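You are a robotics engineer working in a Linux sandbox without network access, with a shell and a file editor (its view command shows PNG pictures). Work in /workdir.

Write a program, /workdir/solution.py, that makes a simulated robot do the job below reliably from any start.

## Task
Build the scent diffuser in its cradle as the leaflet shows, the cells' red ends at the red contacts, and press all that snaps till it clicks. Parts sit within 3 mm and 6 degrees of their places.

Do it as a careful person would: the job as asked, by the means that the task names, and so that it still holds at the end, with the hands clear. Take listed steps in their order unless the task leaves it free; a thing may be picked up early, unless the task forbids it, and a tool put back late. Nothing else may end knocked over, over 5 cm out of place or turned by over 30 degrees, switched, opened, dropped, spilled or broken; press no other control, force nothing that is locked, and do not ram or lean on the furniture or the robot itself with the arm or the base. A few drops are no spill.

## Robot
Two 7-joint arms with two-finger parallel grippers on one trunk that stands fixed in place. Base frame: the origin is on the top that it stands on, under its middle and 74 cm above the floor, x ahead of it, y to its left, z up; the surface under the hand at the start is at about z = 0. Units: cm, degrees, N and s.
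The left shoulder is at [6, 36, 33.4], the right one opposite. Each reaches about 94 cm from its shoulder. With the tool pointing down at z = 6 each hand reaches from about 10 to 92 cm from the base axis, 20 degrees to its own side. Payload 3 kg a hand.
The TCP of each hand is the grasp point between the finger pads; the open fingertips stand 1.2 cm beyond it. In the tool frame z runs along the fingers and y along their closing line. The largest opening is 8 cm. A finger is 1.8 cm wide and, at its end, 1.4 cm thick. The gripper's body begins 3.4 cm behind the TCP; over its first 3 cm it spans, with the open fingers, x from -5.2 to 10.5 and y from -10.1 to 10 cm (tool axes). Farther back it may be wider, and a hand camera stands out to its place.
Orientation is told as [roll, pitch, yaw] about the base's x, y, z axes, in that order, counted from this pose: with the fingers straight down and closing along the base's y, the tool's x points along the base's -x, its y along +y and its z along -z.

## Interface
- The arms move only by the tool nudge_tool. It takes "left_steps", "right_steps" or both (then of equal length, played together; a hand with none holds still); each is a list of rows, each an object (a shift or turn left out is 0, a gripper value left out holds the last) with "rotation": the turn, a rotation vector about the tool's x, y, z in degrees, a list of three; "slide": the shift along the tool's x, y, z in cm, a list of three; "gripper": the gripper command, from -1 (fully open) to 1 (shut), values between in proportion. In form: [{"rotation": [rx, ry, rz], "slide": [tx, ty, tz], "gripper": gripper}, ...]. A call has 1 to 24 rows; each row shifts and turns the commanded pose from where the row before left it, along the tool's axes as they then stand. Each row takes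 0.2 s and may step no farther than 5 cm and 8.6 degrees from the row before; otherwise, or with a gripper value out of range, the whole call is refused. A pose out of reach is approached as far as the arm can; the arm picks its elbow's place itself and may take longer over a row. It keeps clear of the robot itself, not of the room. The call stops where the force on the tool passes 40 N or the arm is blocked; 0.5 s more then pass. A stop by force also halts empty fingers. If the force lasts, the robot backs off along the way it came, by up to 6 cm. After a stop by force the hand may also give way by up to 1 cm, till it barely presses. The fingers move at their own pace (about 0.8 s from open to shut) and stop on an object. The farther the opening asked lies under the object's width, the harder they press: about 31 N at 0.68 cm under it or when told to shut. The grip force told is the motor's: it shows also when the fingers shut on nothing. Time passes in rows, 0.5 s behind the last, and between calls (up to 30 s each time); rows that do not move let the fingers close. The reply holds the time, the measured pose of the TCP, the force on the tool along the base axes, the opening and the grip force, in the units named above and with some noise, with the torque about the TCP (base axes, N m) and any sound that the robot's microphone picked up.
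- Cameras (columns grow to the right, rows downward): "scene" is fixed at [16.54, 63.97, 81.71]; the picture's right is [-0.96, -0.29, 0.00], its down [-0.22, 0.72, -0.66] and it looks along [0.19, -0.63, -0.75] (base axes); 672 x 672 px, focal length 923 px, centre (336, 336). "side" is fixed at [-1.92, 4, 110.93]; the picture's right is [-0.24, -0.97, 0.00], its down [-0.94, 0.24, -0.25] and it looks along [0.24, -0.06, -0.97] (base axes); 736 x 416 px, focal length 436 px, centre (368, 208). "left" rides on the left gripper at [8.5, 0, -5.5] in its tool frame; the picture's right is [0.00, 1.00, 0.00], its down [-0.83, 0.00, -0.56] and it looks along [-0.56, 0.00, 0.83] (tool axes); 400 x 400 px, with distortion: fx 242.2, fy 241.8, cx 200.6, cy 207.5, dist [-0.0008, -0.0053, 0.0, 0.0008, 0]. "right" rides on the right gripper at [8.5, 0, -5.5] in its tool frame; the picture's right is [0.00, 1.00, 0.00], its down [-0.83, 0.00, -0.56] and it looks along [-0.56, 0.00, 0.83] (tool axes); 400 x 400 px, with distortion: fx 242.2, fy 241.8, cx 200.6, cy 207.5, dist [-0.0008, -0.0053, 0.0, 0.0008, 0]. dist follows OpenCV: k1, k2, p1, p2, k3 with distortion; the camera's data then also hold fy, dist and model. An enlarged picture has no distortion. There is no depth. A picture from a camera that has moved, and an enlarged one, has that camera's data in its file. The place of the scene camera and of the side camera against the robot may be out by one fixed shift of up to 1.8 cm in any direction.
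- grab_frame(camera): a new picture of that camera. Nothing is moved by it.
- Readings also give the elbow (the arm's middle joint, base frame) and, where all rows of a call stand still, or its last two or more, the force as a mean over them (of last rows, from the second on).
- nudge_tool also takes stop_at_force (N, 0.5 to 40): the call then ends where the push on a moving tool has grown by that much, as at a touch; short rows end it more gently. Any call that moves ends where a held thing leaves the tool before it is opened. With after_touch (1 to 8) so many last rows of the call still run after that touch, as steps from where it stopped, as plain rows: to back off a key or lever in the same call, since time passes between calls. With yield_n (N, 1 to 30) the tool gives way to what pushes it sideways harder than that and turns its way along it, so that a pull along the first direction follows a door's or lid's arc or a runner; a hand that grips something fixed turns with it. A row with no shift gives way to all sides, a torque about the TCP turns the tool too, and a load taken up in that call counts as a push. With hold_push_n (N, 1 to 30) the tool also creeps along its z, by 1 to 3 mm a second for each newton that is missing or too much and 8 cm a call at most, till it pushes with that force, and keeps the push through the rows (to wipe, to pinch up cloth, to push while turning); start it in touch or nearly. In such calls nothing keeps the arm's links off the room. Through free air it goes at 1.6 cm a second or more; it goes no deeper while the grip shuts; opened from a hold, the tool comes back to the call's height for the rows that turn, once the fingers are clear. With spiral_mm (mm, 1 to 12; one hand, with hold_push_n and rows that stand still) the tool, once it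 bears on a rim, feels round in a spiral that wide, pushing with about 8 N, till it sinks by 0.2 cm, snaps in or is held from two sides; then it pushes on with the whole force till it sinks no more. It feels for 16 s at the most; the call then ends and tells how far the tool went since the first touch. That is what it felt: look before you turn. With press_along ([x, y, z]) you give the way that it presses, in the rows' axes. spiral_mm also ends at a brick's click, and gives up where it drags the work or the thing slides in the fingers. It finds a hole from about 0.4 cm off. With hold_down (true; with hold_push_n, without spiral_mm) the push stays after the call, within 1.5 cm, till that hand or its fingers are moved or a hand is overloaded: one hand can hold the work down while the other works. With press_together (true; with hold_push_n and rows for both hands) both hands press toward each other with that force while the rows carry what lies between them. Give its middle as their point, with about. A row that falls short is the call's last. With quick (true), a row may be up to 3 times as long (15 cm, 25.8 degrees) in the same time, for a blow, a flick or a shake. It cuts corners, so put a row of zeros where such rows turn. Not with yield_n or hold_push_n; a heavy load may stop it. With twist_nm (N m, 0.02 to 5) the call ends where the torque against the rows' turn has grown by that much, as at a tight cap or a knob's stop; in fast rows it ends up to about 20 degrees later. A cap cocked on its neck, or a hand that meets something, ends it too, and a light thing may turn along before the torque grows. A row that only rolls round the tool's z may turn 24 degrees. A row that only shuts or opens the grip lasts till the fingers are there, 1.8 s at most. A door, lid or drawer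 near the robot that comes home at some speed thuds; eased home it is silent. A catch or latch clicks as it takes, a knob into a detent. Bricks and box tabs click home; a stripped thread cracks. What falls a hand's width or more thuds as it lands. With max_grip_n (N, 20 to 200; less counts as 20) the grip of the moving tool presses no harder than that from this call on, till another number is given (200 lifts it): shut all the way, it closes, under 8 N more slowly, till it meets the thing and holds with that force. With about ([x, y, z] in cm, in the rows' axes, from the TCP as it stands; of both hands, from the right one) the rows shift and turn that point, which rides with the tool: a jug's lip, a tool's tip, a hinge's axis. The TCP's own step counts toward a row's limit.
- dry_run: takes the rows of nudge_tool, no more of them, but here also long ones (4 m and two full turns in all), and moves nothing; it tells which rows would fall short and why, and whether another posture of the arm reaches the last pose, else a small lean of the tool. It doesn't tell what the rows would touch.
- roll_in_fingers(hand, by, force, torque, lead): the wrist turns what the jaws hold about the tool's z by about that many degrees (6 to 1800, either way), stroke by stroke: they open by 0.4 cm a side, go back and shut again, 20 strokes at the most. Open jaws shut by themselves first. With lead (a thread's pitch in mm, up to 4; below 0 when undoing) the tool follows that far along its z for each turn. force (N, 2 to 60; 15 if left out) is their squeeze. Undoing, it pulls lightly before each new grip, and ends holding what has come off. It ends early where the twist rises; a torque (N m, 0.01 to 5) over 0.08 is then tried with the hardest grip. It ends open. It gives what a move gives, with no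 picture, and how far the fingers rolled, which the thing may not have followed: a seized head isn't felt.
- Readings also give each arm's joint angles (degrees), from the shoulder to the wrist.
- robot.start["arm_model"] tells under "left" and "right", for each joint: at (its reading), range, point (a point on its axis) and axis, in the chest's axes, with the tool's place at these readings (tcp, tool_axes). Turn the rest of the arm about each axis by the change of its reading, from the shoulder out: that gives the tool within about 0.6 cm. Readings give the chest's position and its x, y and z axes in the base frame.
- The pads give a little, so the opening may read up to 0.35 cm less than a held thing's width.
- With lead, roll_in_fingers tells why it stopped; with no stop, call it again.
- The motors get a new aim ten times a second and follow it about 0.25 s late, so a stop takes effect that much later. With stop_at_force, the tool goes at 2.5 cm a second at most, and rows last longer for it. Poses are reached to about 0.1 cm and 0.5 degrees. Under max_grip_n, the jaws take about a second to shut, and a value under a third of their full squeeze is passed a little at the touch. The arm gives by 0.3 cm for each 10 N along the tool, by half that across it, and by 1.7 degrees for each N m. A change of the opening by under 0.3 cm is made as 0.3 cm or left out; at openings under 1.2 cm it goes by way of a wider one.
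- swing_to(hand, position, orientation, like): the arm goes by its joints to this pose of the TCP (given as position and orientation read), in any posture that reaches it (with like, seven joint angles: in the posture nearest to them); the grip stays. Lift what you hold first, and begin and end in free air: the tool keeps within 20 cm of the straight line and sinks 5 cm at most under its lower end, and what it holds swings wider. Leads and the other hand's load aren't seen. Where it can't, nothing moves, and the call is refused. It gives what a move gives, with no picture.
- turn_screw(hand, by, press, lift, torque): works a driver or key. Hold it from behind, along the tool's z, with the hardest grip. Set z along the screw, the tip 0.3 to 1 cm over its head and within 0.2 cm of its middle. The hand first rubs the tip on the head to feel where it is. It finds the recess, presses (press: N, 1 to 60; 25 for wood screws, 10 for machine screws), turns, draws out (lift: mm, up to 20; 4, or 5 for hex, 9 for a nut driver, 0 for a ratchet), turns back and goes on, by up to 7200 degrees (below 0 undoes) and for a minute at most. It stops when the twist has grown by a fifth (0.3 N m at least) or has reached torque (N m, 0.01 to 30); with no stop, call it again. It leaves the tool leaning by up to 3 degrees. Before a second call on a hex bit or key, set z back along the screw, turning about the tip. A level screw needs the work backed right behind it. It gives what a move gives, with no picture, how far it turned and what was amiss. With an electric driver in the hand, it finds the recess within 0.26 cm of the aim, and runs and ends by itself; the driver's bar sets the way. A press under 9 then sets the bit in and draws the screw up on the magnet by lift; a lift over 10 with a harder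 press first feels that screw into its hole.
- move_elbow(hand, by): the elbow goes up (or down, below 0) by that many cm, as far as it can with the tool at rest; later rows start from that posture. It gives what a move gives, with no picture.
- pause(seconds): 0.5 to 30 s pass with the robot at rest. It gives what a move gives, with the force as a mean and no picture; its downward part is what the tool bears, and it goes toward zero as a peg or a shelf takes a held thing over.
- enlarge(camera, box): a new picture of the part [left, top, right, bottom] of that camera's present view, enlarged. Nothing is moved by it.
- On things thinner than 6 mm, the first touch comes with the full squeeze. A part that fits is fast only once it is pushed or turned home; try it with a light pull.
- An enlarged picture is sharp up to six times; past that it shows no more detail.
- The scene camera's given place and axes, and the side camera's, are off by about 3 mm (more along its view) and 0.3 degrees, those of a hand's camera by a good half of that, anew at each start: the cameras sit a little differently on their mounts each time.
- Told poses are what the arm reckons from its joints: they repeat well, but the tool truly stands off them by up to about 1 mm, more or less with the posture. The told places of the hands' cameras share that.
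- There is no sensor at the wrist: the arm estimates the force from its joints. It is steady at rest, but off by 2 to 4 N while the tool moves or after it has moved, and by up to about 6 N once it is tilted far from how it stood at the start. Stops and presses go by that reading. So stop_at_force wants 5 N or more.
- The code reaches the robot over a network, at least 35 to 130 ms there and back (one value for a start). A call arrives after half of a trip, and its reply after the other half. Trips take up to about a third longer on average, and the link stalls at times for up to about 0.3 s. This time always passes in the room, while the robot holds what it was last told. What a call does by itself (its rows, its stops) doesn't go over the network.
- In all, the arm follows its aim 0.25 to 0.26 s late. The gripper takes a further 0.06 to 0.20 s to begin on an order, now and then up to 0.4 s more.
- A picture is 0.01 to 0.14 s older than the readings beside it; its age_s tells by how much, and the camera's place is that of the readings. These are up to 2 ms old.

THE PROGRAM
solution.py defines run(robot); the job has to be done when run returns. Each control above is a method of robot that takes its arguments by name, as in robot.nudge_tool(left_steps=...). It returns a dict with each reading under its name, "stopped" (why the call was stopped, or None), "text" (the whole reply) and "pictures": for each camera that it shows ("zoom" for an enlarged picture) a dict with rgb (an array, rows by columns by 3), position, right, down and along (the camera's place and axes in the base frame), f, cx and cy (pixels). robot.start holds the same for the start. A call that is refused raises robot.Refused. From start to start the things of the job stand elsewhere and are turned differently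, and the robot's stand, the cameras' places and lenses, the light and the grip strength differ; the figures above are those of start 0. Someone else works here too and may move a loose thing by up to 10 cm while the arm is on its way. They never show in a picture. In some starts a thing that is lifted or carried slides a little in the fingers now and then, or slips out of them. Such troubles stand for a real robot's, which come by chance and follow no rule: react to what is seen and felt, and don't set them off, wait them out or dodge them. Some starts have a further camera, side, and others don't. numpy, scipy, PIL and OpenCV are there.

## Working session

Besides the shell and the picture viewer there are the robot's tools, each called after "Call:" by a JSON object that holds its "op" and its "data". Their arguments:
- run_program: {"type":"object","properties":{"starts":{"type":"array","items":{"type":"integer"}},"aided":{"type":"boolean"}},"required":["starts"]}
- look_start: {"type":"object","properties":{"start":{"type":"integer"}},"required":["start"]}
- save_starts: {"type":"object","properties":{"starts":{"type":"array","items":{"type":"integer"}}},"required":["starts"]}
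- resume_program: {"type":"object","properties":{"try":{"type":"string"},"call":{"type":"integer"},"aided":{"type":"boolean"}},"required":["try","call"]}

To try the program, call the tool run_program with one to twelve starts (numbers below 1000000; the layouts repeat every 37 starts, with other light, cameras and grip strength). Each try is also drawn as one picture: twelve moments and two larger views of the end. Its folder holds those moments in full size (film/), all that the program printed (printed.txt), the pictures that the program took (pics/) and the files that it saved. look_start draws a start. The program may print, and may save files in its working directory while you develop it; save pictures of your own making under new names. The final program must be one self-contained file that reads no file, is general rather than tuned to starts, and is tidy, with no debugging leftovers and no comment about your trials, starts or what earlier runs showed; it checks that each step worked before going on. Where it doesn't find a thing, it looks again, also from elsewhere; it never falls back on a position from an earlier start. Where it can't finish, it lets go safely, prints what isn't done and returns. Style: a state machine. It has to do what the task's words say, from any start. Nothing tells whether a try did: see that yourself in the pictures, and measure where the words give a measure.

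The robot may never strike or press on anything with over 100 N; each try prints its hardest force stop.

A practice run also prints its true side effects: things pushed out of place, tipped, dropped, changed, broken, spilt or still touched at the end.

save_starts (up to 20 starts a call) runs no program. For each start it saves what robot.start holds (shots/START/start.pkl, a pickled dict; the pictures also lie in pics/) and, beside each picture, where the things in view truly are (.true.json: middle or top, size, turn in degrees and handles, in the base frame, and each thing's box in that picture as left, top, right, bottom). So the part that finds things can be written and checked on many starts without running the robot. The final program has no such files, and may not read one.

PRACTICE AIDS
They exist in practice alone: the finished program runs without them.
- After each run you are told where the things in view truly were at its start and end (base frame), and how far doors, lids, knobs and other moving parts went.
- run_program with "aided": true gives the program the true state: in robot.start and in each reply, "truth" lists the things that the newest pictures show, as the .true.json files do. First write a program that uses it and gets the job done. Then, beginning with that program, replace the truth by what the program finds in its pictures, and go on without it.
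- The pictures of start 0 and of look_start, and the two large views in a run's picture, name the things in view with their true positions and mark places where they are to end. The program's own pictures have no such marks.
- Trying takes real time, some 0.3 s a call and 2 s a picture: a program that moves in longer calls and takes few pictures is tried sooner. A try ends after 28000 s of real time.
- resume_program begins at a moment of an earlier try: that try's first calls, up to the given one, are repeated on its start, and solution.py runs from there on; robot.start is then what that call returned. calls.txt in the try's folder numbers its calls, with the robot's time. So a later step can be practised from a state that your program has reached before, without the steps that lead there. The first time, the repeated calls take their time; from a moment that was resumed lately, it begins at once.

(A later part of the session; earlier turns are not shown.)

```bash
cd /workdir && ls && wc -l src/*.py dev/*.py && cat build.sh && cat src/a_geometry.py src/b_shapes.py
```

```text
__pycache__
build.sh
dev
old
pics
runs
shots
solution.py
src
start0
tmp
   241 src/a_geometry.py
   149 src/b_shapes.py
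   162 src/c_fitting.py
   211 src/d_hand.py
   135 src/e_kit.py
   181 src/f_finding.py
   112 src/g_bench.py
   192 src/h_planning.py
   351 src/i_machine.py
    40 dev/cal1.py
    50 dev/cal2.py
    15 dev/core.py
    23 dev/dig.py
    60 dev/dl.py
   146 dev/exp.py
   116 dev/hooks.py
    17 dev/p_t2.py
   124 dev/pfit.py
    29 dev/pfit2.py
    17 dev/rect.py
    42 dev/refine.py
    11 dev/snaps.py
    14 dev/sv.py
    19 dev/t_find.py
    14 dev/t_find2.py
    18 dev/t_none.py
    17 dev/t_plan.py
    25 dev/t_room.py
    13 dev/t_share.py
     7 dev/tr.py
  2551 total
#!/bin/bash
# build.sh final | build.sh [state.pkl [patch.py]]
cd /workdir
if [ "$1" = final ]; then cat src/*.py > solution.py; else
(cat src/*.py | sed 's/^        print(f"{step.kind.name}: in place")//'; echo "RESUME='${1:+/workdir/$1}'"; cat dev/hooks.py $2) > solution.py; fi
python -m py_compile solution.py && wc -l solution.py
import itertools
from dataclasses import dataclass, field
from functools import cache, cached_property

import cv2
import numpy as np
from scipy import ndimage
from scipy.spatial.transform import Rotation

# ----------------------------------------------------------------------------
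# Poses: 4 x 4 matrices, lengths in cm, angles in degrees
# ----------------------------------------------------------------------------

UP = np.array([0.0, 0.0, 1.0])
POINTING_DOWN = np.diag([-1.0, 1.0, -1.0])


def frame(place=(0, 0, 0), axes=np.eye(3)):
    pose = np.eye(4)
    pose[:3, :3], pose[:3, 3] = axes, place
    return pose


def turn(vector):
    return Rotation.from_rotvec(np.array(vector, float), degrees=True).as_matrix()


def turn_of(axes):
    return Rotation.from_matrix(axes).as_rotvec(degrees=True)


def flat(x=0.0, y=0.0, z=0.0, yaw=0.0):
    return frame((x, y, z), turn((0, 0, yaw)))


def inverse(pose):
    return frame(-pose[:3, :3].T @ pose[:3, 3], pose[:3, :3].T)


def carry(pose, points):
    return np.asarray(points, float) @ pose[:3, :3].T + pose[:3, 3]


def raised(pose, height):
    return flat(z=height) @ pose


def shifted(pose, step):
    """The pose moved by step[:3] and turned in place by step[3:], both in base axes."""
    step = np.r_[step, np.zeros(6 - len(step))]
    return frame(pose[:3, 3] + step[:3], turn(step[3:]) @ pose[:3, :3])


def step_between(start, end):
    return np.r_[end[:3, 3] - start[:3, 3], turn_of(end[:3, :3] @ start[:3, :3].T)]


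def heading(vector):
    return float(np.degrees(np.arctan2(vector[1], vector[0])))


def wrapped(angle, period=360.0):
    return (angle + period / 2) % period - period / 2


def angle_between(a, b):
    return float(np.degrees(np.arctan2(np.linalg.norm(np.cross(a, b)), np.dot(a, b))))


def unit(vector):
    return vector / np.maximum(np.linalg.norm(vector, axis=-1, keepdims=True), 1e-9)


def polar(radius, angle):
    return radius * np.cos(np.radians(angle)), radius * np.sin(np.radians(angle))


def spread(shifts, turns, axes=np.eye(3)):
    """Covariance of a pose, from its standard deviations along and about the given axes."""
    root = np.kron(np.eye(2), axes) * np.r_[shifts, turns]
    return root @ root.T


# ----------------------------------------------------------------------------
# Shapes: the edges that a thing shows, and the solids that hide edges
# ----------------------------------------------------------------------------

class Shape:
    def __init__(self, pitch=0.2):
        self.pitch = pitch
        self.points, self.tangents = np.zeros((0, 3)), np.zeros((0, 3))
        self.boxes, self.cones, self.flanks = [], [], []

    def _count(self, length, least):
        return max(least, int(length / self.pitch + 0.437))

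    def _add(self, points, tangents):
        self.points = np.vstack([self.points, points])
        self.tangents = np.vstack([self.tangents, np.broadcast_to(tangents, points.shape)])
        return self

    def line(self, a, b, margin=0.06):
        a, b = np.array(a, float), np.array(b, float)
        length = np.linalg.norm(b - a)
        share = min(margin / length, 0.3)
        return self._add(a + np.outer(np.linspace(share, 1 - share, self._count(length, 2)), b - a), unit(b - a))

    def loop(self, corners, z, margin=0.06):
        for a, b in zip(corners, corners[1:] + corners[:1]):
            self.line((*a, z), (*b, z), margin)
        return self

    def rectangle(self, x, y, z, margin=0.06):
        return self.loop([(x[0], y[0]), (x[1], y[0]), (x[1], y[1]), (x[0], y[1])], z, margin)

    def arc(self, radius, z, at=(0, 0), start=0.0, end=360.0):
        count = self._count(np.radians(end - start) * radius, max(2, int((end - start) / 30)))
        angles = start + (np.arange(count) + 0.5) * (end - start) / count
        c, s = polar(1.0, angles)
        return self._add(np.c_[at[0] + radius * c, at[1] + radius * s, np.full(count, z)], np.c_[-s, c, 0 * c])

    def block(self, x, y, z):
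        """A box that only hides."""
        self.boxes.append(np.sort([x, y, z], axis=1).T)
        return self

    def box(self, x, y, z, margin=0.06, foot=True, posts=True):
        self.rectangle(x, y, z[1], margin)
        if foot:
            self.rectangle(x, y, z[0], margin)
        if posts:
            for corner in itertools.product(x, y):
                self.line((*corner, z[0]), (*corner, z[1]))
        return self.block(x, y, z)

    def lathe(self, profile, at=(0, 0), rims=None):
        """A turned body; the profile of (radius, z) runs up its outside."""
        for i, (radius, z) in enumerate(profile):
            if radius > 0 and (rims is None or i in rims):
                self.arc(radius, z, at)
        for (r0, z0), (r1, z1) in zip(profile, profile[1:]):
            self.cones.append((*at, r0, z0, r1, z1))
            if z1 - z0 > 0.25:
                self.flanks.append((*at, r0, z0, r1, z1))
        return self

    def post(self, radius, z, at=(0, 0), chamfer=0.0, foot=True):
        top = [(radius, z[1] - chamfer), (radius - chamfer, z[1])] if chamfer else [(radius, z[1])]
        return self.lathe([(0, z[0]), (radius, z[0]), *top, (0, z[1])], at, (1, 2, 3) if foot else (2, 3))

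    @cached_property
    def skin(self):
        """Points all over the surface, about half a cm apart."""
        points = [self.points]
        for low, high in self.boxes:
            x, y = (np.linspace(a, b, 2 + int((b - a) / 0.7)) for a, b in zip(low[:2], high[:2]))
            points.append(list(itertools.product(x, y, high[2:])))
        for x, y, r0, z0, r1, z1 in self.cones:
            for share in np.linspace(0, 1, 2 + int(np.hypot(r1 - r0, z1 - z0) / 0.6)):
                radius = r0 + share * (r1 - r0)
                c, s = polar(radius, np.linspace(0, 360, 4 + int(14 * radius), endpoint=False))
                points.append(np.c_[x + c, y + s, np.full(len(c), z0 + share * (z1 - z0))])
        points = np.vstack(points)
        return points[np.unique(np.round(points / 0.3), axis=0, return_index=True)[1]]

    def edges(self, eye):
        """Edge points and their directions, with the outlines of round bodies as seen from the eye."""
        points, tangents = [self.points], [self.tangents]
        for x, y, r0, z0, r1, z1 in self.flanks:
            away = max(np.hypot(eye[0] - x, eye[1] - y), 1e-6)
            cosine = (r0 + (r1 - r0) * (eye[2] - z0) / (z1 - z0)) / away
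            if abs(cosine) < 1:
                shares = np.linspace(0.15, 0.85, self._count(z1 - z0, 2))
                for side in (-1, 1):
                    c, s = polar(1.0, heading(eye[:2] - (x, y)) + side * np.degrees(np.arccos(cosine)))
                    a, b = np.array([x + r0 * c, y + r0 * s, z0]), np.array([x + r1 * c, y + r1 * s, z1])
                    points.append(a + np.outer(shares, b - a))
                    tangents.append(np.tile(unit(b - a), (len(shares), 1)))
        return np.vstack(points), np.vstack(tangents)

    def hides(self, points, eye, swell=-0.012):
        """Which of the points lie behind one of the solids."""
        rays = eye - points
        reach = np.linalg.norm(rays, axis=1)[:, None]
        rays = rays / reach
        rays[np.abs(rays) < 1e-9] = 1e-9
        hidden = np.zeros(len(points), bool)
        if self.boxes:
            boxes = np.array(self.boxes) + np.array([-swell, swell])[:, None]
            t = (boxes[None] - points[:, None, None]) / rays[:, None, None]
            enter, leave = t.min(2).max(2), t.max(2).min(2)
            hidden |= ((leave > np.maximum(enter, 0)) & (enter < reach)).any(1)
        if self.cones:
            x, y, r0, z0, r1, z1 = np.array(self.cones, float).T
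            px, py, pz = points[:, :1] - x, points[:, 1:2] - y, points[:, 2:] - z0
            dx, dy, dz = rays[:, :1], rays[:, 1:2], rays[:, 2:]
            level = np.abs(z1 - z0) < 1e-6
            t = -pz / dz
            radius = np.hypot(px + t * dx, py + t * dy)
            inside = (radius > np.minimum(r0, r1) - swell - 0.013) & (radius < np.maximum(r0, r1) + swell)
            hidden |= (level & inside & (t > 0.04) & (t < reach)).any(1)
            rise = np.where(level, 1.0, z1 - z0)
            slope = (r1 - r0) / rise
            here = r0 + swell * np.sign(rise) + slope * pz
            a = dx ** 2 + dy ** 2 - (slope * dz) ** 2 + 1e-12
            b = px * dx + py * dy - here * slope * dz
            square = b ** 2 - a * (px ** 2 + py ** 2 - here ** 2)
            for sign in (-1, 1):
                t = (-b + sign * np.sqrt(np.maximum(square, 0))) / a
                share = (pz + t * dz) / rise
                hidden |= (~level & (square > 0) & (t > 0.06) & (t < reach) & (share > 0) & (share < 1)).any(1)
        return hidden


class Group:
    """Shapes that keep their poses toward each other."""

    def __init__(self, *members):
        self.members = members

    def edges(self, eye):
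        each = [(shape.edges(carry(inverse(pose), eye)), pose) for shape, pose in self.members]
        return (np.vstack([carry(pose, points) for (points, _), pose in each]),
                np.vstack([tangents @ pose[:3, :3].T for (_, tangents), pose in each]))

    def hides(self, points, eye, swell=-0.012):
        return hidden_by(self.members, points, eye, swell)

    @cached_property
    def skin(self):
        return np.vstack([carry(pose, shape.skin) for shape, pose in self.members])


def hidden_by(bodies, points, eye, swell):
    hidden = np.zeros(len(points), bool)
    for shape, pose in bodies:
        back = inverse(pose)
        hidden |= shape.hides(carry(back, points), carry(back, eye), swell)
    return hidden



# ----------------------------------------------------------------------------
# The kit. Each part's origin is under its middle; x runs toward the fan
# ----------------------------------------------------------------------------

SIDES = (-1, 1)
TURRET_X = 5.5
LYING = turn((0, 90, 0))


def both(half):
    return -half, half


def fivefold(shape, corners, z):
    for k in range(5):
        turned = carry(flat(yaw=72 * k), [(*corner, z) for corner in corners])
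        for a, b in zip(turned, turned[1:]):
            shape.line(a, b, 0.04)


def cradle_shape():
    shape = Shape().box(both(9.55), both(3.645), (0, 0.58), posts=False)
    for a in SIDES:
        shape.box((a * 9.55, a * 11.65), both(1.18), (0, 0.35), posts=False).block((a * 10.2, a * 11.1), both(0.45), (0, 0.6))
        for x, y in [((8.82, 9.52), both(3.585)), ((5.58, 8.76), (2.936, 3.636)), ((5.58, 8.76), (-3.636, -2.936))]:
            shape.box((a * x[0], a * x[1]), y, (0.6, 1.06))
            shape.box((a * (x[0] + 0.15), a * (x[1] - 0.15)), (y[0] + 0.15, y[1] - 0.15), (1.06, 1.29), foot=False, posts=False)
    return shape


def rack_shape():
    shape = Shape().box(both(3.7), both(2.17), (0, 0.3), posts=False)
    for a, b in itertools.product(SIDES, SIDES):
        across = (b * 1.3, b * 1.9)
        shape.box((a * 1.55, a * 3.25), across, (0.3, 0.7), posts=False)
        shape.box((a * 1.25, a * 1.55), across, (0.3, 1.4), foot=False).box((a * 3.25, a * 3.55), across, (0.3, 1.4), foot=False)
    return shape


def chassis_shape():
    shape = Shape().box(both(8.8), both(2.9), (0, 0.8)).box(both(8.493), both(2.597), (0.8, 0.92), posts=False)
    shape.box(both(8.37), both(2.475), (0.92, 1.1), foot=False, posts=False)
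    for a in SIDES:
        for b in SIDES:
            shape.post(0.373, (1.1, 1.4), (TURRET_X + a * 1.6, b * 1.6)).post(0.373, (1.1, 1.9), (a * 1.6, b * 1.7))
        shape.post(0.167, (1.4, 3.0), (TURRET_X + a * 1.6, a * 1.6), 0.1).post(0.167, (1.9, 2.6), (a * 1.6, 1.7), 0.1)
        for x in (-8.283, -2.917):
            shape.box((x - 0.105, x + 0.105), (a * 0.5, a * 1.7), (1.1, 2.615))
        for x in (-7.0, -4.2):
            clip = (x - 0.29, x + 0.29)
            shape.box(clip, (a * 0.335, a * 1.865), (1.1, 1.49), posts=False)
            shape.box(clip, (a * 0.06, a * 0.335), (1.1, 2.23), foot=False).box(clip, (a * 1.865, a * 2.135), (1.1, 2.23))
    return shape


def fan_shape():
    shape = Shape(0.12).box(both(2.0), both(2.0), (0, 1.0), margin=0.35, posts=False).arc(1.7, 1.0).arc(0.72, 0.95)
    for corner in itertools.product(both(1.6), repeat=2):
        shape.arc(0.2, 1.0, corner)
    return shape


def board_shape():
    shape = Shape(0.12).box(both(2.2), both(2.3), (0, 0.15), margin=0.3, posts=False)
    shape.box(both(0.68), (0.12, 1.48), (0.15, 1.16), foot=False).post(0.3, (1.16, 2.77), (0, 0.8), 0.1, foot=False)
    for a in SIDES:
        shape.arc(0.2, 0.15, (a * 1.6, 1.7)).box((a * 0.664, a * 1.536), (-1.736, -0.864), (0.15, 0.92))
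        shape.post(0.22, (0.92, 2.8), (a * 1.1, -1.3), 0.1)
    return shape


def cell_shape():
    body = Shape(0.1).lathe([(0, -2.5), (0.71, -2.5), (0.71, 1.25), (0.71, 2.32), (0, 2.32)])
    return Group((body, frame((0, 0, 0.71), LYING)))


def cover_shape():
    shape = Shape().box(both(8.8), both(2.9), (0, 2.9)).rectangle((-7.98, -3.2), both(2.085), 2.9)
    shape.lathe([(2.317, 2.9), (2.317, 3.25), (2.2, 3.39), (2.037, 3.29), (2.037, 2.9)], (TURRET_X, 0))
    shape.arc(1.48, 2.9, (TURRET_X, 0)).arc(0.4, 2.9, (0, 0.8))
    for a in SIDES:
        shape.arc(0.32, 2.9, (a * 1.1, -1.3)).arc(0.25, 2.9, (a * 1.1, -2.455))
    return shape


def hatch_shape():
    shape = Shape(0.12).box(both(2.632), both(2.334), (0.5, 0.65), posts=False).box(both(1.35), both(0.596), (0.65, 1.515))
    return shape.rectangle(both(1.265), both(0.51), 1.6).block(both(2.35), both(2.05), (0, 0.5))


def knob_shape():
    return Shape(0.08).lathe([(0, 0), (0.922, 0), (0.922, 0.92), (0.91, 1.5), (0, 1.5)])


def button_shape(radius, height):
    return Shape(0.08).post(radius, (0, height), chamfer=0.125)


def filter_shape(width=4.0):
    """The soft pad, squeezed to this width along its y."""
    shape = Shape(0.12).post(2.0, (0, 0.9))
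    if width < 4.0:
        squeeze = (1, width / 4.0, 1)
        shape.points, shape.tangents = shape.points * squeeze, unit(shape.tangents * squeeze)
        shape.cones, shape.flanks = [(0, 0, width / 2, 0, width / 2, 0.9), (0, 0, width / 2, 0.9, 0, 0.9)], []
    return shape


def cup_shape():
    profile = [(0, 0), (2.75, 0), (2.75, 1.89), (2.45, 1.89), (2.45, 3.15), (2.355, 3.29), (2.25, 3.29),
               (2.146, 3.13), (2.146, 1.7), (0, 1.7)]
    shape = Shape(0.15).lathe(profile, rims=range(1, 8))
    for k in range(5):
        shape.arc(0.645, 1.89, polar(1.13, 72 * k)).arc(0.34, 1.89, polar(1.13, 72 * k))
    return shape


def bundle_shape():
    shape = Shape(0.1).arc(2.07, 3.78).arc(2.07, 4.09)
    shape.cones += [(0, 0, 1.8, 0.6, 1.8, 5.87), (0, 0, 1.95, 5.87, 1.95, 6.8), (0, 0, 1.95, 6.8, 0, 6.8)]
    for b in SIDES:
        fivefold(shape, [(0.309, b * 0.167), (1.597, b * 1.104)], 6.8)
        fivefold(shape, [(0.41, b * 0.135), (1.52, b * 0.943)], 6.8)
        fivefold(shape, [(1.859, 0), (1.824, b * 0.45), (1.71, b * 0.85)], 6.8)
        fivefold(shape, [(1.9, 0), (1.86, b * 0.45), (1.75, b * 0.85)], 0.86)
        for z in (5.87, 6.8):
            fivefold(shape, [(1.966, 0), (1.922, b * 0.5), (1.806, b * 0.95)], z)
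    return shape


class Clear(Shape):
    def hides(self, points, eye, swell=0.0):
        return np.zeros(len(points), bool)


def sleeve_shape():
    return Clear(0.15).lathe([(2.762, 0), (2.762, 6.8)]).arc(2.56, 0).arc(2.56, 6.8)


def vent_cap_shape():
    profile = [(0, 0), (2.4, 0), (2.4, 0.7), (2.766, 0.7), (2.766, 1.69), (2.466, 2.0), (0, 2.0)]
    shape = Shape(0.12).lathe(profile, rims=(3, 4, 5))
    for b in SIDES:
        fivefold(shape, [(0.68, b * 0.13), (1.35, b * 0.62)], 2.0)
    for k in range(5):
        shape.arc(1.67, 2.0, start=72 * k - 19, end=72 * k + 19)
    return shape
```

```bash
cd /workdir && cat src/c_fitting.py src/d_hand.py
```

```text
# ----------------------------------------------------------------------------
# Pictures, and fitting a shape's edges to them
# ----------------------------------------------------------------------------

class Picture:
    """One pinhole picture from a hand; the camera's pose has the axes right, down and along."""

    def __init__(self, data, pose, hand):
        self.rgb, self.pose, self.eye, self.hand = data["rgb"], pose, pose[:3, 3], hand
        self.f, self.centre = data["f"], np.array([data["cx"], data["cy"]]) - 0.5
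        self.size = np.array(self.rgb.shape[1::-1])

    @cached_property
    def soft(self):
        return cv2.GaussianBlur(self.rgb.astype(np.float32), (0, 0), 0.8)

    def project(self, points):
        local = (np.asarray(points, float) - self.eye) @ self.pose[:3, :3]
        depth = np.maximum(local[..., 2], 1e-3)
        return self.centre + self.f * local[..., :2] / depth[..., None], depth

    def shows(self, pixels, margin=0.0):
        return ((pixels >= margin) & (pixels <= self.size - 1 - margin)).all(-1)

    def sample(self, pixels, image=None):
        pixels = np.asarray(pixels, np.float32)
        return cv2.remap(self.soft if image is None else image, pixels[..., 0], pixels[..., 1],
                         cv2.INTER_LINEAR, borderMode=cv2.BORDER_REPLICATE)

    def on_plane(self, pixels, z):
        local = (np.asarray(pixels, float) - self.centre) / self.f
        rays = np.concatenate([local, np.ones_like(local[..., :1])], -1) @ self.pose[:3, :3].T
        return self.eye + rays * ((z - self.eye[2]) / np.minimum(rays[..., 2], -1e-6))[..., None]


@dataclass
class Fit:
    pose: np.ndarray
    cov: np.ndarray
    support: float = 0.0
    count: int = 0


@dataclass
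class Crossings:
    """For each visible edge point: the picture's edges across it, in cm, and how a step of the pose moves it."""
    offsets: np.ndarray
    strengths: np.ndarray
    levers: np.ndarray
    pixel: np.ndarray
    index: np.ndarray

    def agreement(self, steps, blur):
        width = np.maximum(blur, 1.1 * self.pixel).astype(np.float32)[:, None, None]
        moved = (self.levers @ steps.T).astype(np.float32)[:, None, :]
        miss = (self.offsets[:, :, None] - moved) / width
        return self.strengths[:, :, None] * np.exp(-0.5 * np.minimum(miss * miss, 50))


def visible_edges(shape, pose, eye, blockers):
    local_eye = carry(inverse(pose), eye)
    points, tangents = shape.edges(local_eye)
    index = np.flatnonzero(~shape.hides(points, local_eye))
    index = index[~hidden_by(blockers, carry(pose, points[index]), eye, 0.02)]
    return carry(pose, points[index]), tangents[index] @ pose[:3, :3].T, index


def edges_across(picture, pixels, normals, reach, keep=6):
    """The strongest edges within reach pixels along each normal: their offsets, and strengths from 0 to 1."""
    along = np.arange(-reach - 2, reach + 3)
    lines = pixels[:, None] + normals[:, None] * along[:, None]
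    sideways = normals[:, None, ::-1] * (1, -1)
    profile = sum(picture.sample(lines + k * sideways) for k in (-4, -2, 0, 2, 4)) / 5
    profile = np.sqrt(profile + 8) * 16
    slope = np.linalg.norm(profile[:, 2:] - profile[:, :-2], axis=2) / 2
    slope *= picture.shows(lines[:, 1:-1], 1)
    before, here, after = slope[:, :-2], slope[:, 1:-1], slope[:, 2:]
    floor = 1.2 + 2.0 * np.percentile(here, 35)
    strength = np.where((here > before) & (here >= after), here ** 3 / (here ** 3 + floor ** 3), 0)
    strength *= 0.75 + 0.25 * here / (here + 6 * floor)
    offset = along[2:-2] + 0.5 * (before - after) / np.minimum(before - 2 * here + after, -1e-6)
    best = np.argsort(-strength, axis=1)[:, :keep]
    return np.take_along_axis(offset, best, 1), np.take_along_axis(strength, best, 1)


def crossings(shape, pose, pictures, blockers, reach):
    found, seen = [], {}
    for picture in pictures:
        key = tuple(np.round(picture.eye, 1))
        if key not in seen:
            seen[key] = visible_edges(shape, pose, picture.eye, blockers)
        points, tangents, index = seen[key]
        pixels, depth = picture.project(points)
        run = (picture.project(points + 0.01 * tangents)[0] - pixels) * (depth / picture.f / 0.01)[:, None]
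        use = picture.shows(pixels, 4) & (np.linalg.norm(run, axis=1) > 0.25) & (depth > 2)
        if not use.any():
            continue
        points, pixels, pixel = points[use], pixels[use], depth[use] / picture.f
        normals = unit(run[use])[:, ::-1] * (1, -1)
        offsets, strengths = edges_across(picture, pixels, normals, int(np.clip(reach / np.median(pixel), 4, 70)))
        inward = -((pixels - picture.centre) * normals).sum(1) / picture.f
        push = np.c_[normals, inward] @ picture.pose[:3, :3].T
        levers = np.c_[push, np.radians(np.cross(points - pose[:3, 3], push))]
        found.append((offsets * pixel[:, None], strengths, levers, pixel, index[use]))
    if sum(len(item[0]) for item in found) < 8:
        return None
    offsets, strengths, levers, pixel, index = (np.concatenate(column) for column in zip(*found))
    return Crossings(offsets.astype(np.float32), strengths.astype(np.float32), levers, pixel, index)


def settle(cross, step, pull, prior, blurs):
    """Robust least squares on the step; pull is the way back to the expected pose, prior its information."""
    rows = np.arange(len(cross.pixel))
    information = prior
    for blur in blurs:
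        agreement = cross.agreement(step[None], blur)[:, :, 0]
        best = agreement.argmax(1)
        weight = agreement[rows, best] / (np.maximum(blur, 1.1 * cross.pixel) ** 2) * min(1.0, 120 / len(rows))
        weighted = cross.levers.T * weight
        information = prior + weighted @ cross.levers
        step = np.linalg.solve(information, weighted @ cross.offsets[rows, best] + prior @ pull)
    return step, information


def search(cross, cov, sway):
    """The step within the covariance that lays most edges on the picture's edges."""
    thin = slice(None, None, max(1, len(cross.pixel) // 220))
    some = Crossings(*(column[thin] for column in vars(cross).values()))
    root = np.linalg.cholesky(cov)
    dice = np.random.default_rng(0)
    tries = dice.normal(size=(900, 6)) * 1.2
    tries[0] = 0
    scale = 1.0
    while True:
        scale *= 0.45
        blur = 0.6 * scale * sway
        score = some.agreement(tries @ root.T, blur).max(1).mean(0) - 0.003 * (tries ** 2).sum(1)
        best = tries[np.argsort(-score)[:12]]
        if blur < 1.5 * np.median(some.pixel):
            return best[0] @ root.T
        tries = np.vstack([best, np.repeat(best, 35, axis=0) + dice.normal(size=(420, 6)) * scale])


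def fit_shape(shape, pose, cov, pictures, blockers=()):
    """The pose, near the expected one, at which the shape's edges lie on those of the pictures."""
    probe = crossings(shape, pose, pictures, blockers, 0.0)
    if probe is None:
        return Fit(pose, cov)
    sway = float(np.sqrt(np.einsum("ij,jk,ik->i", probe.levers, cov, probe.levers).mean()))
    found = shifted(pose, search(crossings(shape, pose, pictures, blockers, 3.2 * sway), cov, sway))
    prior = np.linalg.inv(cov)
    for width in (2.5, 1.5):
        cross = crossings(shape, found, pictures, blockers, 0.08)
        if cross is None:
            return Fit(pose, cov)
        blurs = np.median(cross.pixel) * np.linspace(width, 1.1, 6)
        step, information = settle(cross, np.zeros(6), step_between(found, pose), prior, blurs)
        found = shifted(found, step)
    support = cross.agreement(step[None], 1.5 * np.median(cross.pixel)).max(1).mean()
    return Fit(found, np.linalg.inv(information), float(support), len(cross.pixel))



# ----------------------------------------------------------------------------
# One arm with its gripper and camera
# ----------------------------------------------------------------------------

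CAMERA_MOUNT = frame((8.5, 0, -5.5), turn((0, -34.216, 0)) @ turn((0, 0, 90)))
FINGERTIP, FINGER_WIDTH, WIDE_OPEN = 1.2, 1.8, 8.0
FINGER_EDGES = [((0.872, 0.913, -0.499), (0.826, 0.924, 0.999)), ((0.85, 0.785, -0.501), (-0.85, 0.786, -0.492)),
                ((0.738, 0.101, 1.107), (0.748, 0.8, 1.122)), ((-0.858, 0.05, -0.481), (-0.865, 0.699, -0.495))]
CAMERA_BOX = np.array([(3.0, -2.2, -9.5), (10.6, 2.2, -4.5)])
FINGERS, PALM = slice(0, 6), slice(6, 11)  # among the hand's boxes
WRIST_LENGTH, WRIST_OFFSET = 20.7, 8.8
EASY_POSTURE = (-32, 0, 135, 0, 77, 0)      # the joints after the first, with the tool pointing down


def finger_edges(opening):
    shape = Shape(0.05)
    for side, ends in itertools.product(SIDES, FINGER_EDGES):
        shape.line(*[(x, side * (opening / 2 + y), z) for x, y, z in ends], margin=0.08)
    return shape


def hand_shape(opening):
    """The gripper as boxes in the tool frame."""
    shape, gap = Shape(), opening / 2
    for side in SIDES:
        shape.block(both(FINGER_WIDTH / 2), (side * gap, side * (gap + 1.45)), (-0.6, FINGERTIP))
        shape.block(both(1.0), (side * (gap + 0.8), side * (gap + 2.1)), (-1.8, -0.6))
        shape.block(both(1.1), (side * (gap + 1.2), side * (gap + 2.65)), (-3.4, -1.8))
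    shape.block(both(2.2), both(10.3), (-4.2, -3.4)).block(both(3.2), both(10.3), (-10.5, -4.2))
    shape.block((-5.2, -3.0), both(2.2), (-9.6, -5.4)).block(both(6.0), both(6.0), (-28.0, -10.5))
    return shape


@cache
def hand_boxes(opening):
    return np.array(hand_shape(opening).boxes + [CAMERA_BOX])


def tool_axes(yaw, lean=0.0):
    """Fingers down, then leaned about their closing line; a lean above 0 lifts the camera."""
    return turn((0, 0, yaw)) @ turn((0, lean, 0)) @ POINTING_DOWN


def tool_yaw(pose):
    return heading(pose[:3, 1]) - 90


def rows_along(start, poses, pace, twist=8.0):
    rows = []
    for end in poses:
        step = step_between(start, end)
        count = int(np.ceil(max(np.linalg.norm(step[:3]) / pace, np.linalg.norm(step[3:]) / twist, 1e-3)))
        for k in range(count):
            axes = shifted(start, step * k / count)[:3, :3]
            rows.append({"slide": (step[:3] @ axes / count).tolist(), "rotation": (step[3:] @ axes / count).tolist()})
        start = end
    return rows


def apart(a, b):
    """Distance and angle between two poses."""
    return np.linalg.norm(step_between(a, b).reshape(2, 3), axis=1)


class Hand:
    def __init__(self, robot, side):
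        self.robot, self.side, self.mount = robot, side, CAMERA_MOUNT
        self.shoulder = np.array(robot.start["chest position"]) + robot.start["arm_model"][side]["point"][0]
        self.outward = np.sign(self.shoulder[1])
        self.roll_middle = -45.0 * self.outward
        self.clicked, self.out_of_reach = False, []
        self.read(robot.start)
        self.lens = robot.start["pictures"][side]
        self.camera_shift = self.lens["position"] - (self.pose @ CAMERA_MOUNT)[:3, 3]

    def read(self, reply):
        axes = Rotation.from_euler("xyz", reply[f"{self.side}_orientation"], degrees=True).as_matrix()
        self.pose = frame(reply[f"{self.side}_position"], axes @ POINTING_DOWN)
        self.opening = reply[f"{self.side}_gripper_width"]
        self.clicked |= any(word in str(reply.get("heard")) for word in ("snap", "click"))
        self.reply = reply
        return reply

    # Moving

    def send(self, rows, **options):
        """Plays the rows; tells whether they all ran."""
        for first in range(0, len(rows), 24):
            if self.read(self.robot.nudge_tool(**{f"{self.side}_steps": rows[first:first + 24]}, **options))["stopped"]:
                return False
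        return True

    def follow(self, poses, pace=4.0, **options):
        return self.send(rows_along(self.pose, poses, pace), **options)

    def reach(self, pose, pace=2.0, within=0.025):
        """Goes to the pose and takes out what the joints' friction leaves."""
        for _ in range(4):
            if not self.follow([pose], pace):
                return False
            if (apart(self.pose, pose) < (within, 10 * within)).all():
                break
        return (apart(self.pose, pose) < (0.3, 2.0)).all()

    def rise(self, by, pace=1.5):
        return self.follow([raised(self.pose, by)], pace)

    def push(self, force, rows=6, **options):
        """Pushes straight down, however the tool leans."""
        return self.send([{}] * rows, hold_push_n=force, press_along=(-self.pose[2, :3]).tolist(), **options)

    def open_to(self, opening, **options):
        return self.send([{"gripper": float(np.clip(1 - 2 * opening / WIDE_OPEN, -1, 1))}], **options)

    def rest(self, seconds=0.5):
        self.read(self.robot.pause(seconds=seconds))

    def lift_elbow(self):
        self.read(self.robot.move_elbow(hand=self.side, by=30))

    def unwind(self, pose):
        """Brings the arm back to its easy posture, at a pose high in free air."""
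        easy = np.array([heading(pose[:2, 3] - self.shoulder[:2]), *EASY_POSTURE])
        if np.abs(self.reply[f"{self.side}_joint angles"] - easy).max() > 35:
            orientation = Rotation.from_matrix(pose[:3, :3] @ POINTING_DOWN).as_euler("xyz", degrees=True)
            self.read(self.robot.swing_to(hand=self.side, position=pose[:3, 3].tolist(),
                                          orientation=orientation.tolist(), like=easy.tolist()))

    # Reach

    def can_follow(self, poses):
        rows = rows_along(self.pose, poses, 400, 170)
        return f"{self.side} hand would fall short" not in self.robot.dry_run(**{f"{self.side}_steps": rows})

    def strain(self, poses):
        """How near these tool poses are to the limits of the arm's reach and of the wrist's roll, which lie at 1."""
        x, y, z, place = np.moveaxis(poses[..., :3, :], -1, 0)
        away = place - WRIST_LENGTH * z - self.shoulder
        ahead, aside, axial = ((away * axis).sum(-1) for axis in (x, y, z))
        distance = np.hypot(axial, np.hypot(ahead, aside) - WRIST_OFFSET)
        roll = wrapped(np.degrees(np.arctan2(-aside, -ahead)) - self.roll_middle)
        strain = np.max([(46 - distance) / 27.5, (distance - 46) / 25, np.abs(roll) / 150], axis=0)
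        for pose in self.out_of_reach:
            near = np.linalg.norm(place[..., :2] - pose[:2, 3], axis=-1) < 4
            strain = strain + near * ((poses[..., :3, :3] * pose[:3, :3]).sum((-1, -2)) > 2.95)
        return strain

    def round_shoulder(self, pose):
        """Distance and bearing from the shoulder, height, the wrist's roll and the tool's lean."""
        away = pose[:2, 3] - self.shoulder[:2]
        roll = self.roll_middle + wrapped(tool_yaw(pose) - heading(away) - self.roll_middle)
        lean = turn_of(turn((0, 0, -tool_yaw(pose))) @ pose[:3, :3] @ POINTING_DOWN)
        return np.r_[np.linalg.norm(away), heading(away), pose[2, 3], roll, lean]

    def pose_at(self, distance, bearing, z, roll=0.0, *lean):
        axes = turn((0, 0, bearing + roll)) @ turn(lean or (0, 0, 0)) @ POINTING_DOWN
        return frame((*(self.shoulder[:2] + polar(distance, bearing)), z), axes)

    def arc(self, a, b):
        """Poses that swing round the shoulder between two places told as by round_shoulder."""
        count = int(np.ceil(max(abs(b[1] - a[1]) / 15, abs(b[3] - a[3]) / 30, 1)))
        return [self.pose_at(*(a + (b - a) * share)) for share in np.linspace(0, 1, count + 1)[1:]]

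    # Seeing

    def body(self):
        return hand_shape(self.opening), self.pose

    def enlarge(self, corner, side):
        box = [int(pixel) for pixel in (*corner, *np.add(corner, side))]
        data = self.robot.enlarge(camera=self.side, box=box)["pictures"]["zoom"]
        axes = Rotation.from_matrix(np.c_[data["right"], data["down"], data["along"]]).as_matrix()
        pose = frame(data["position"] - self.camera_shift, axes) @ inverse(CAMERA_MOUNT) @ self.mount
        return Picture(data, pose, self.body())

    def quarters(self):
        half = len(self.lens["rgb"]) // 2
        return [self.enlarge(corner, half) for corner in itertools.product((0, half), repeat=2)]

    def photograph(self, points, margin=0.3, tiles=2):
        """Enlarged pictures, at most tiles by tiles, of as many of the points as the camera sees."""
        view = Picture(self.lens, self.pose @ self.mount, self.body())
        pixels, depth = view.project(points)
        seen = view.shows(pixels) & (depth > 2)
        if not seen.any():
            return []
        pixels, border = pixels[seen], margin * view.f / np.median(depth[seen])
        low, high = np.maximum(pixels.min(0) - border, 0), np.minimum(pixels.max(0) + border, view.size)
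        side = int(np.ceil(max((high - low).max() / tiles, view.size[0] / 6)))
        if (high - low).max() < view.size[0] / 3.5:
            side = max(side, int(np.ceil((high - low).max())))
        counts = np.ceil((high - low) / side - 1e-6).astype(int)
        pictures = []
        for cell in itertools.product(*map(range, counts)):
            corner = np.clip(np.round((low + high) / 2 + (cell - counts / 2) * side), 0, view.size - side)
            if (np.abs(pixels - corner - side / 2) < side / 2 + border / 2).all(1).any():
                pictures.append(self.enlarge(corner, side))
        return pictures

    def calibrate(self):
        """Finds how the camera sits on its mount from where it sees the fingers."""
        edges, along = finger_edges(self.opening), self.pose[:3, :3] @ self.mount[:3, 2]
        points = carry(self.pose, edges.points)
        pictures = [picture for side in SIDES for picture in self.photograph(points[side * edges.points[:, 1] > 0], 0.5, 1)]
        cov = spread([0.1] * 3, [0.12] * 3)
        cov[:3, :3] += np.outer(along, along) * 0.04
        fit = fit_shape(edges, self.pose, cov, pictures)
        if fit.support > 0.45:
            self.mount = inverse(fit.pose) @ self.pose @ self.mount
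        return fit.support > 0.45
```

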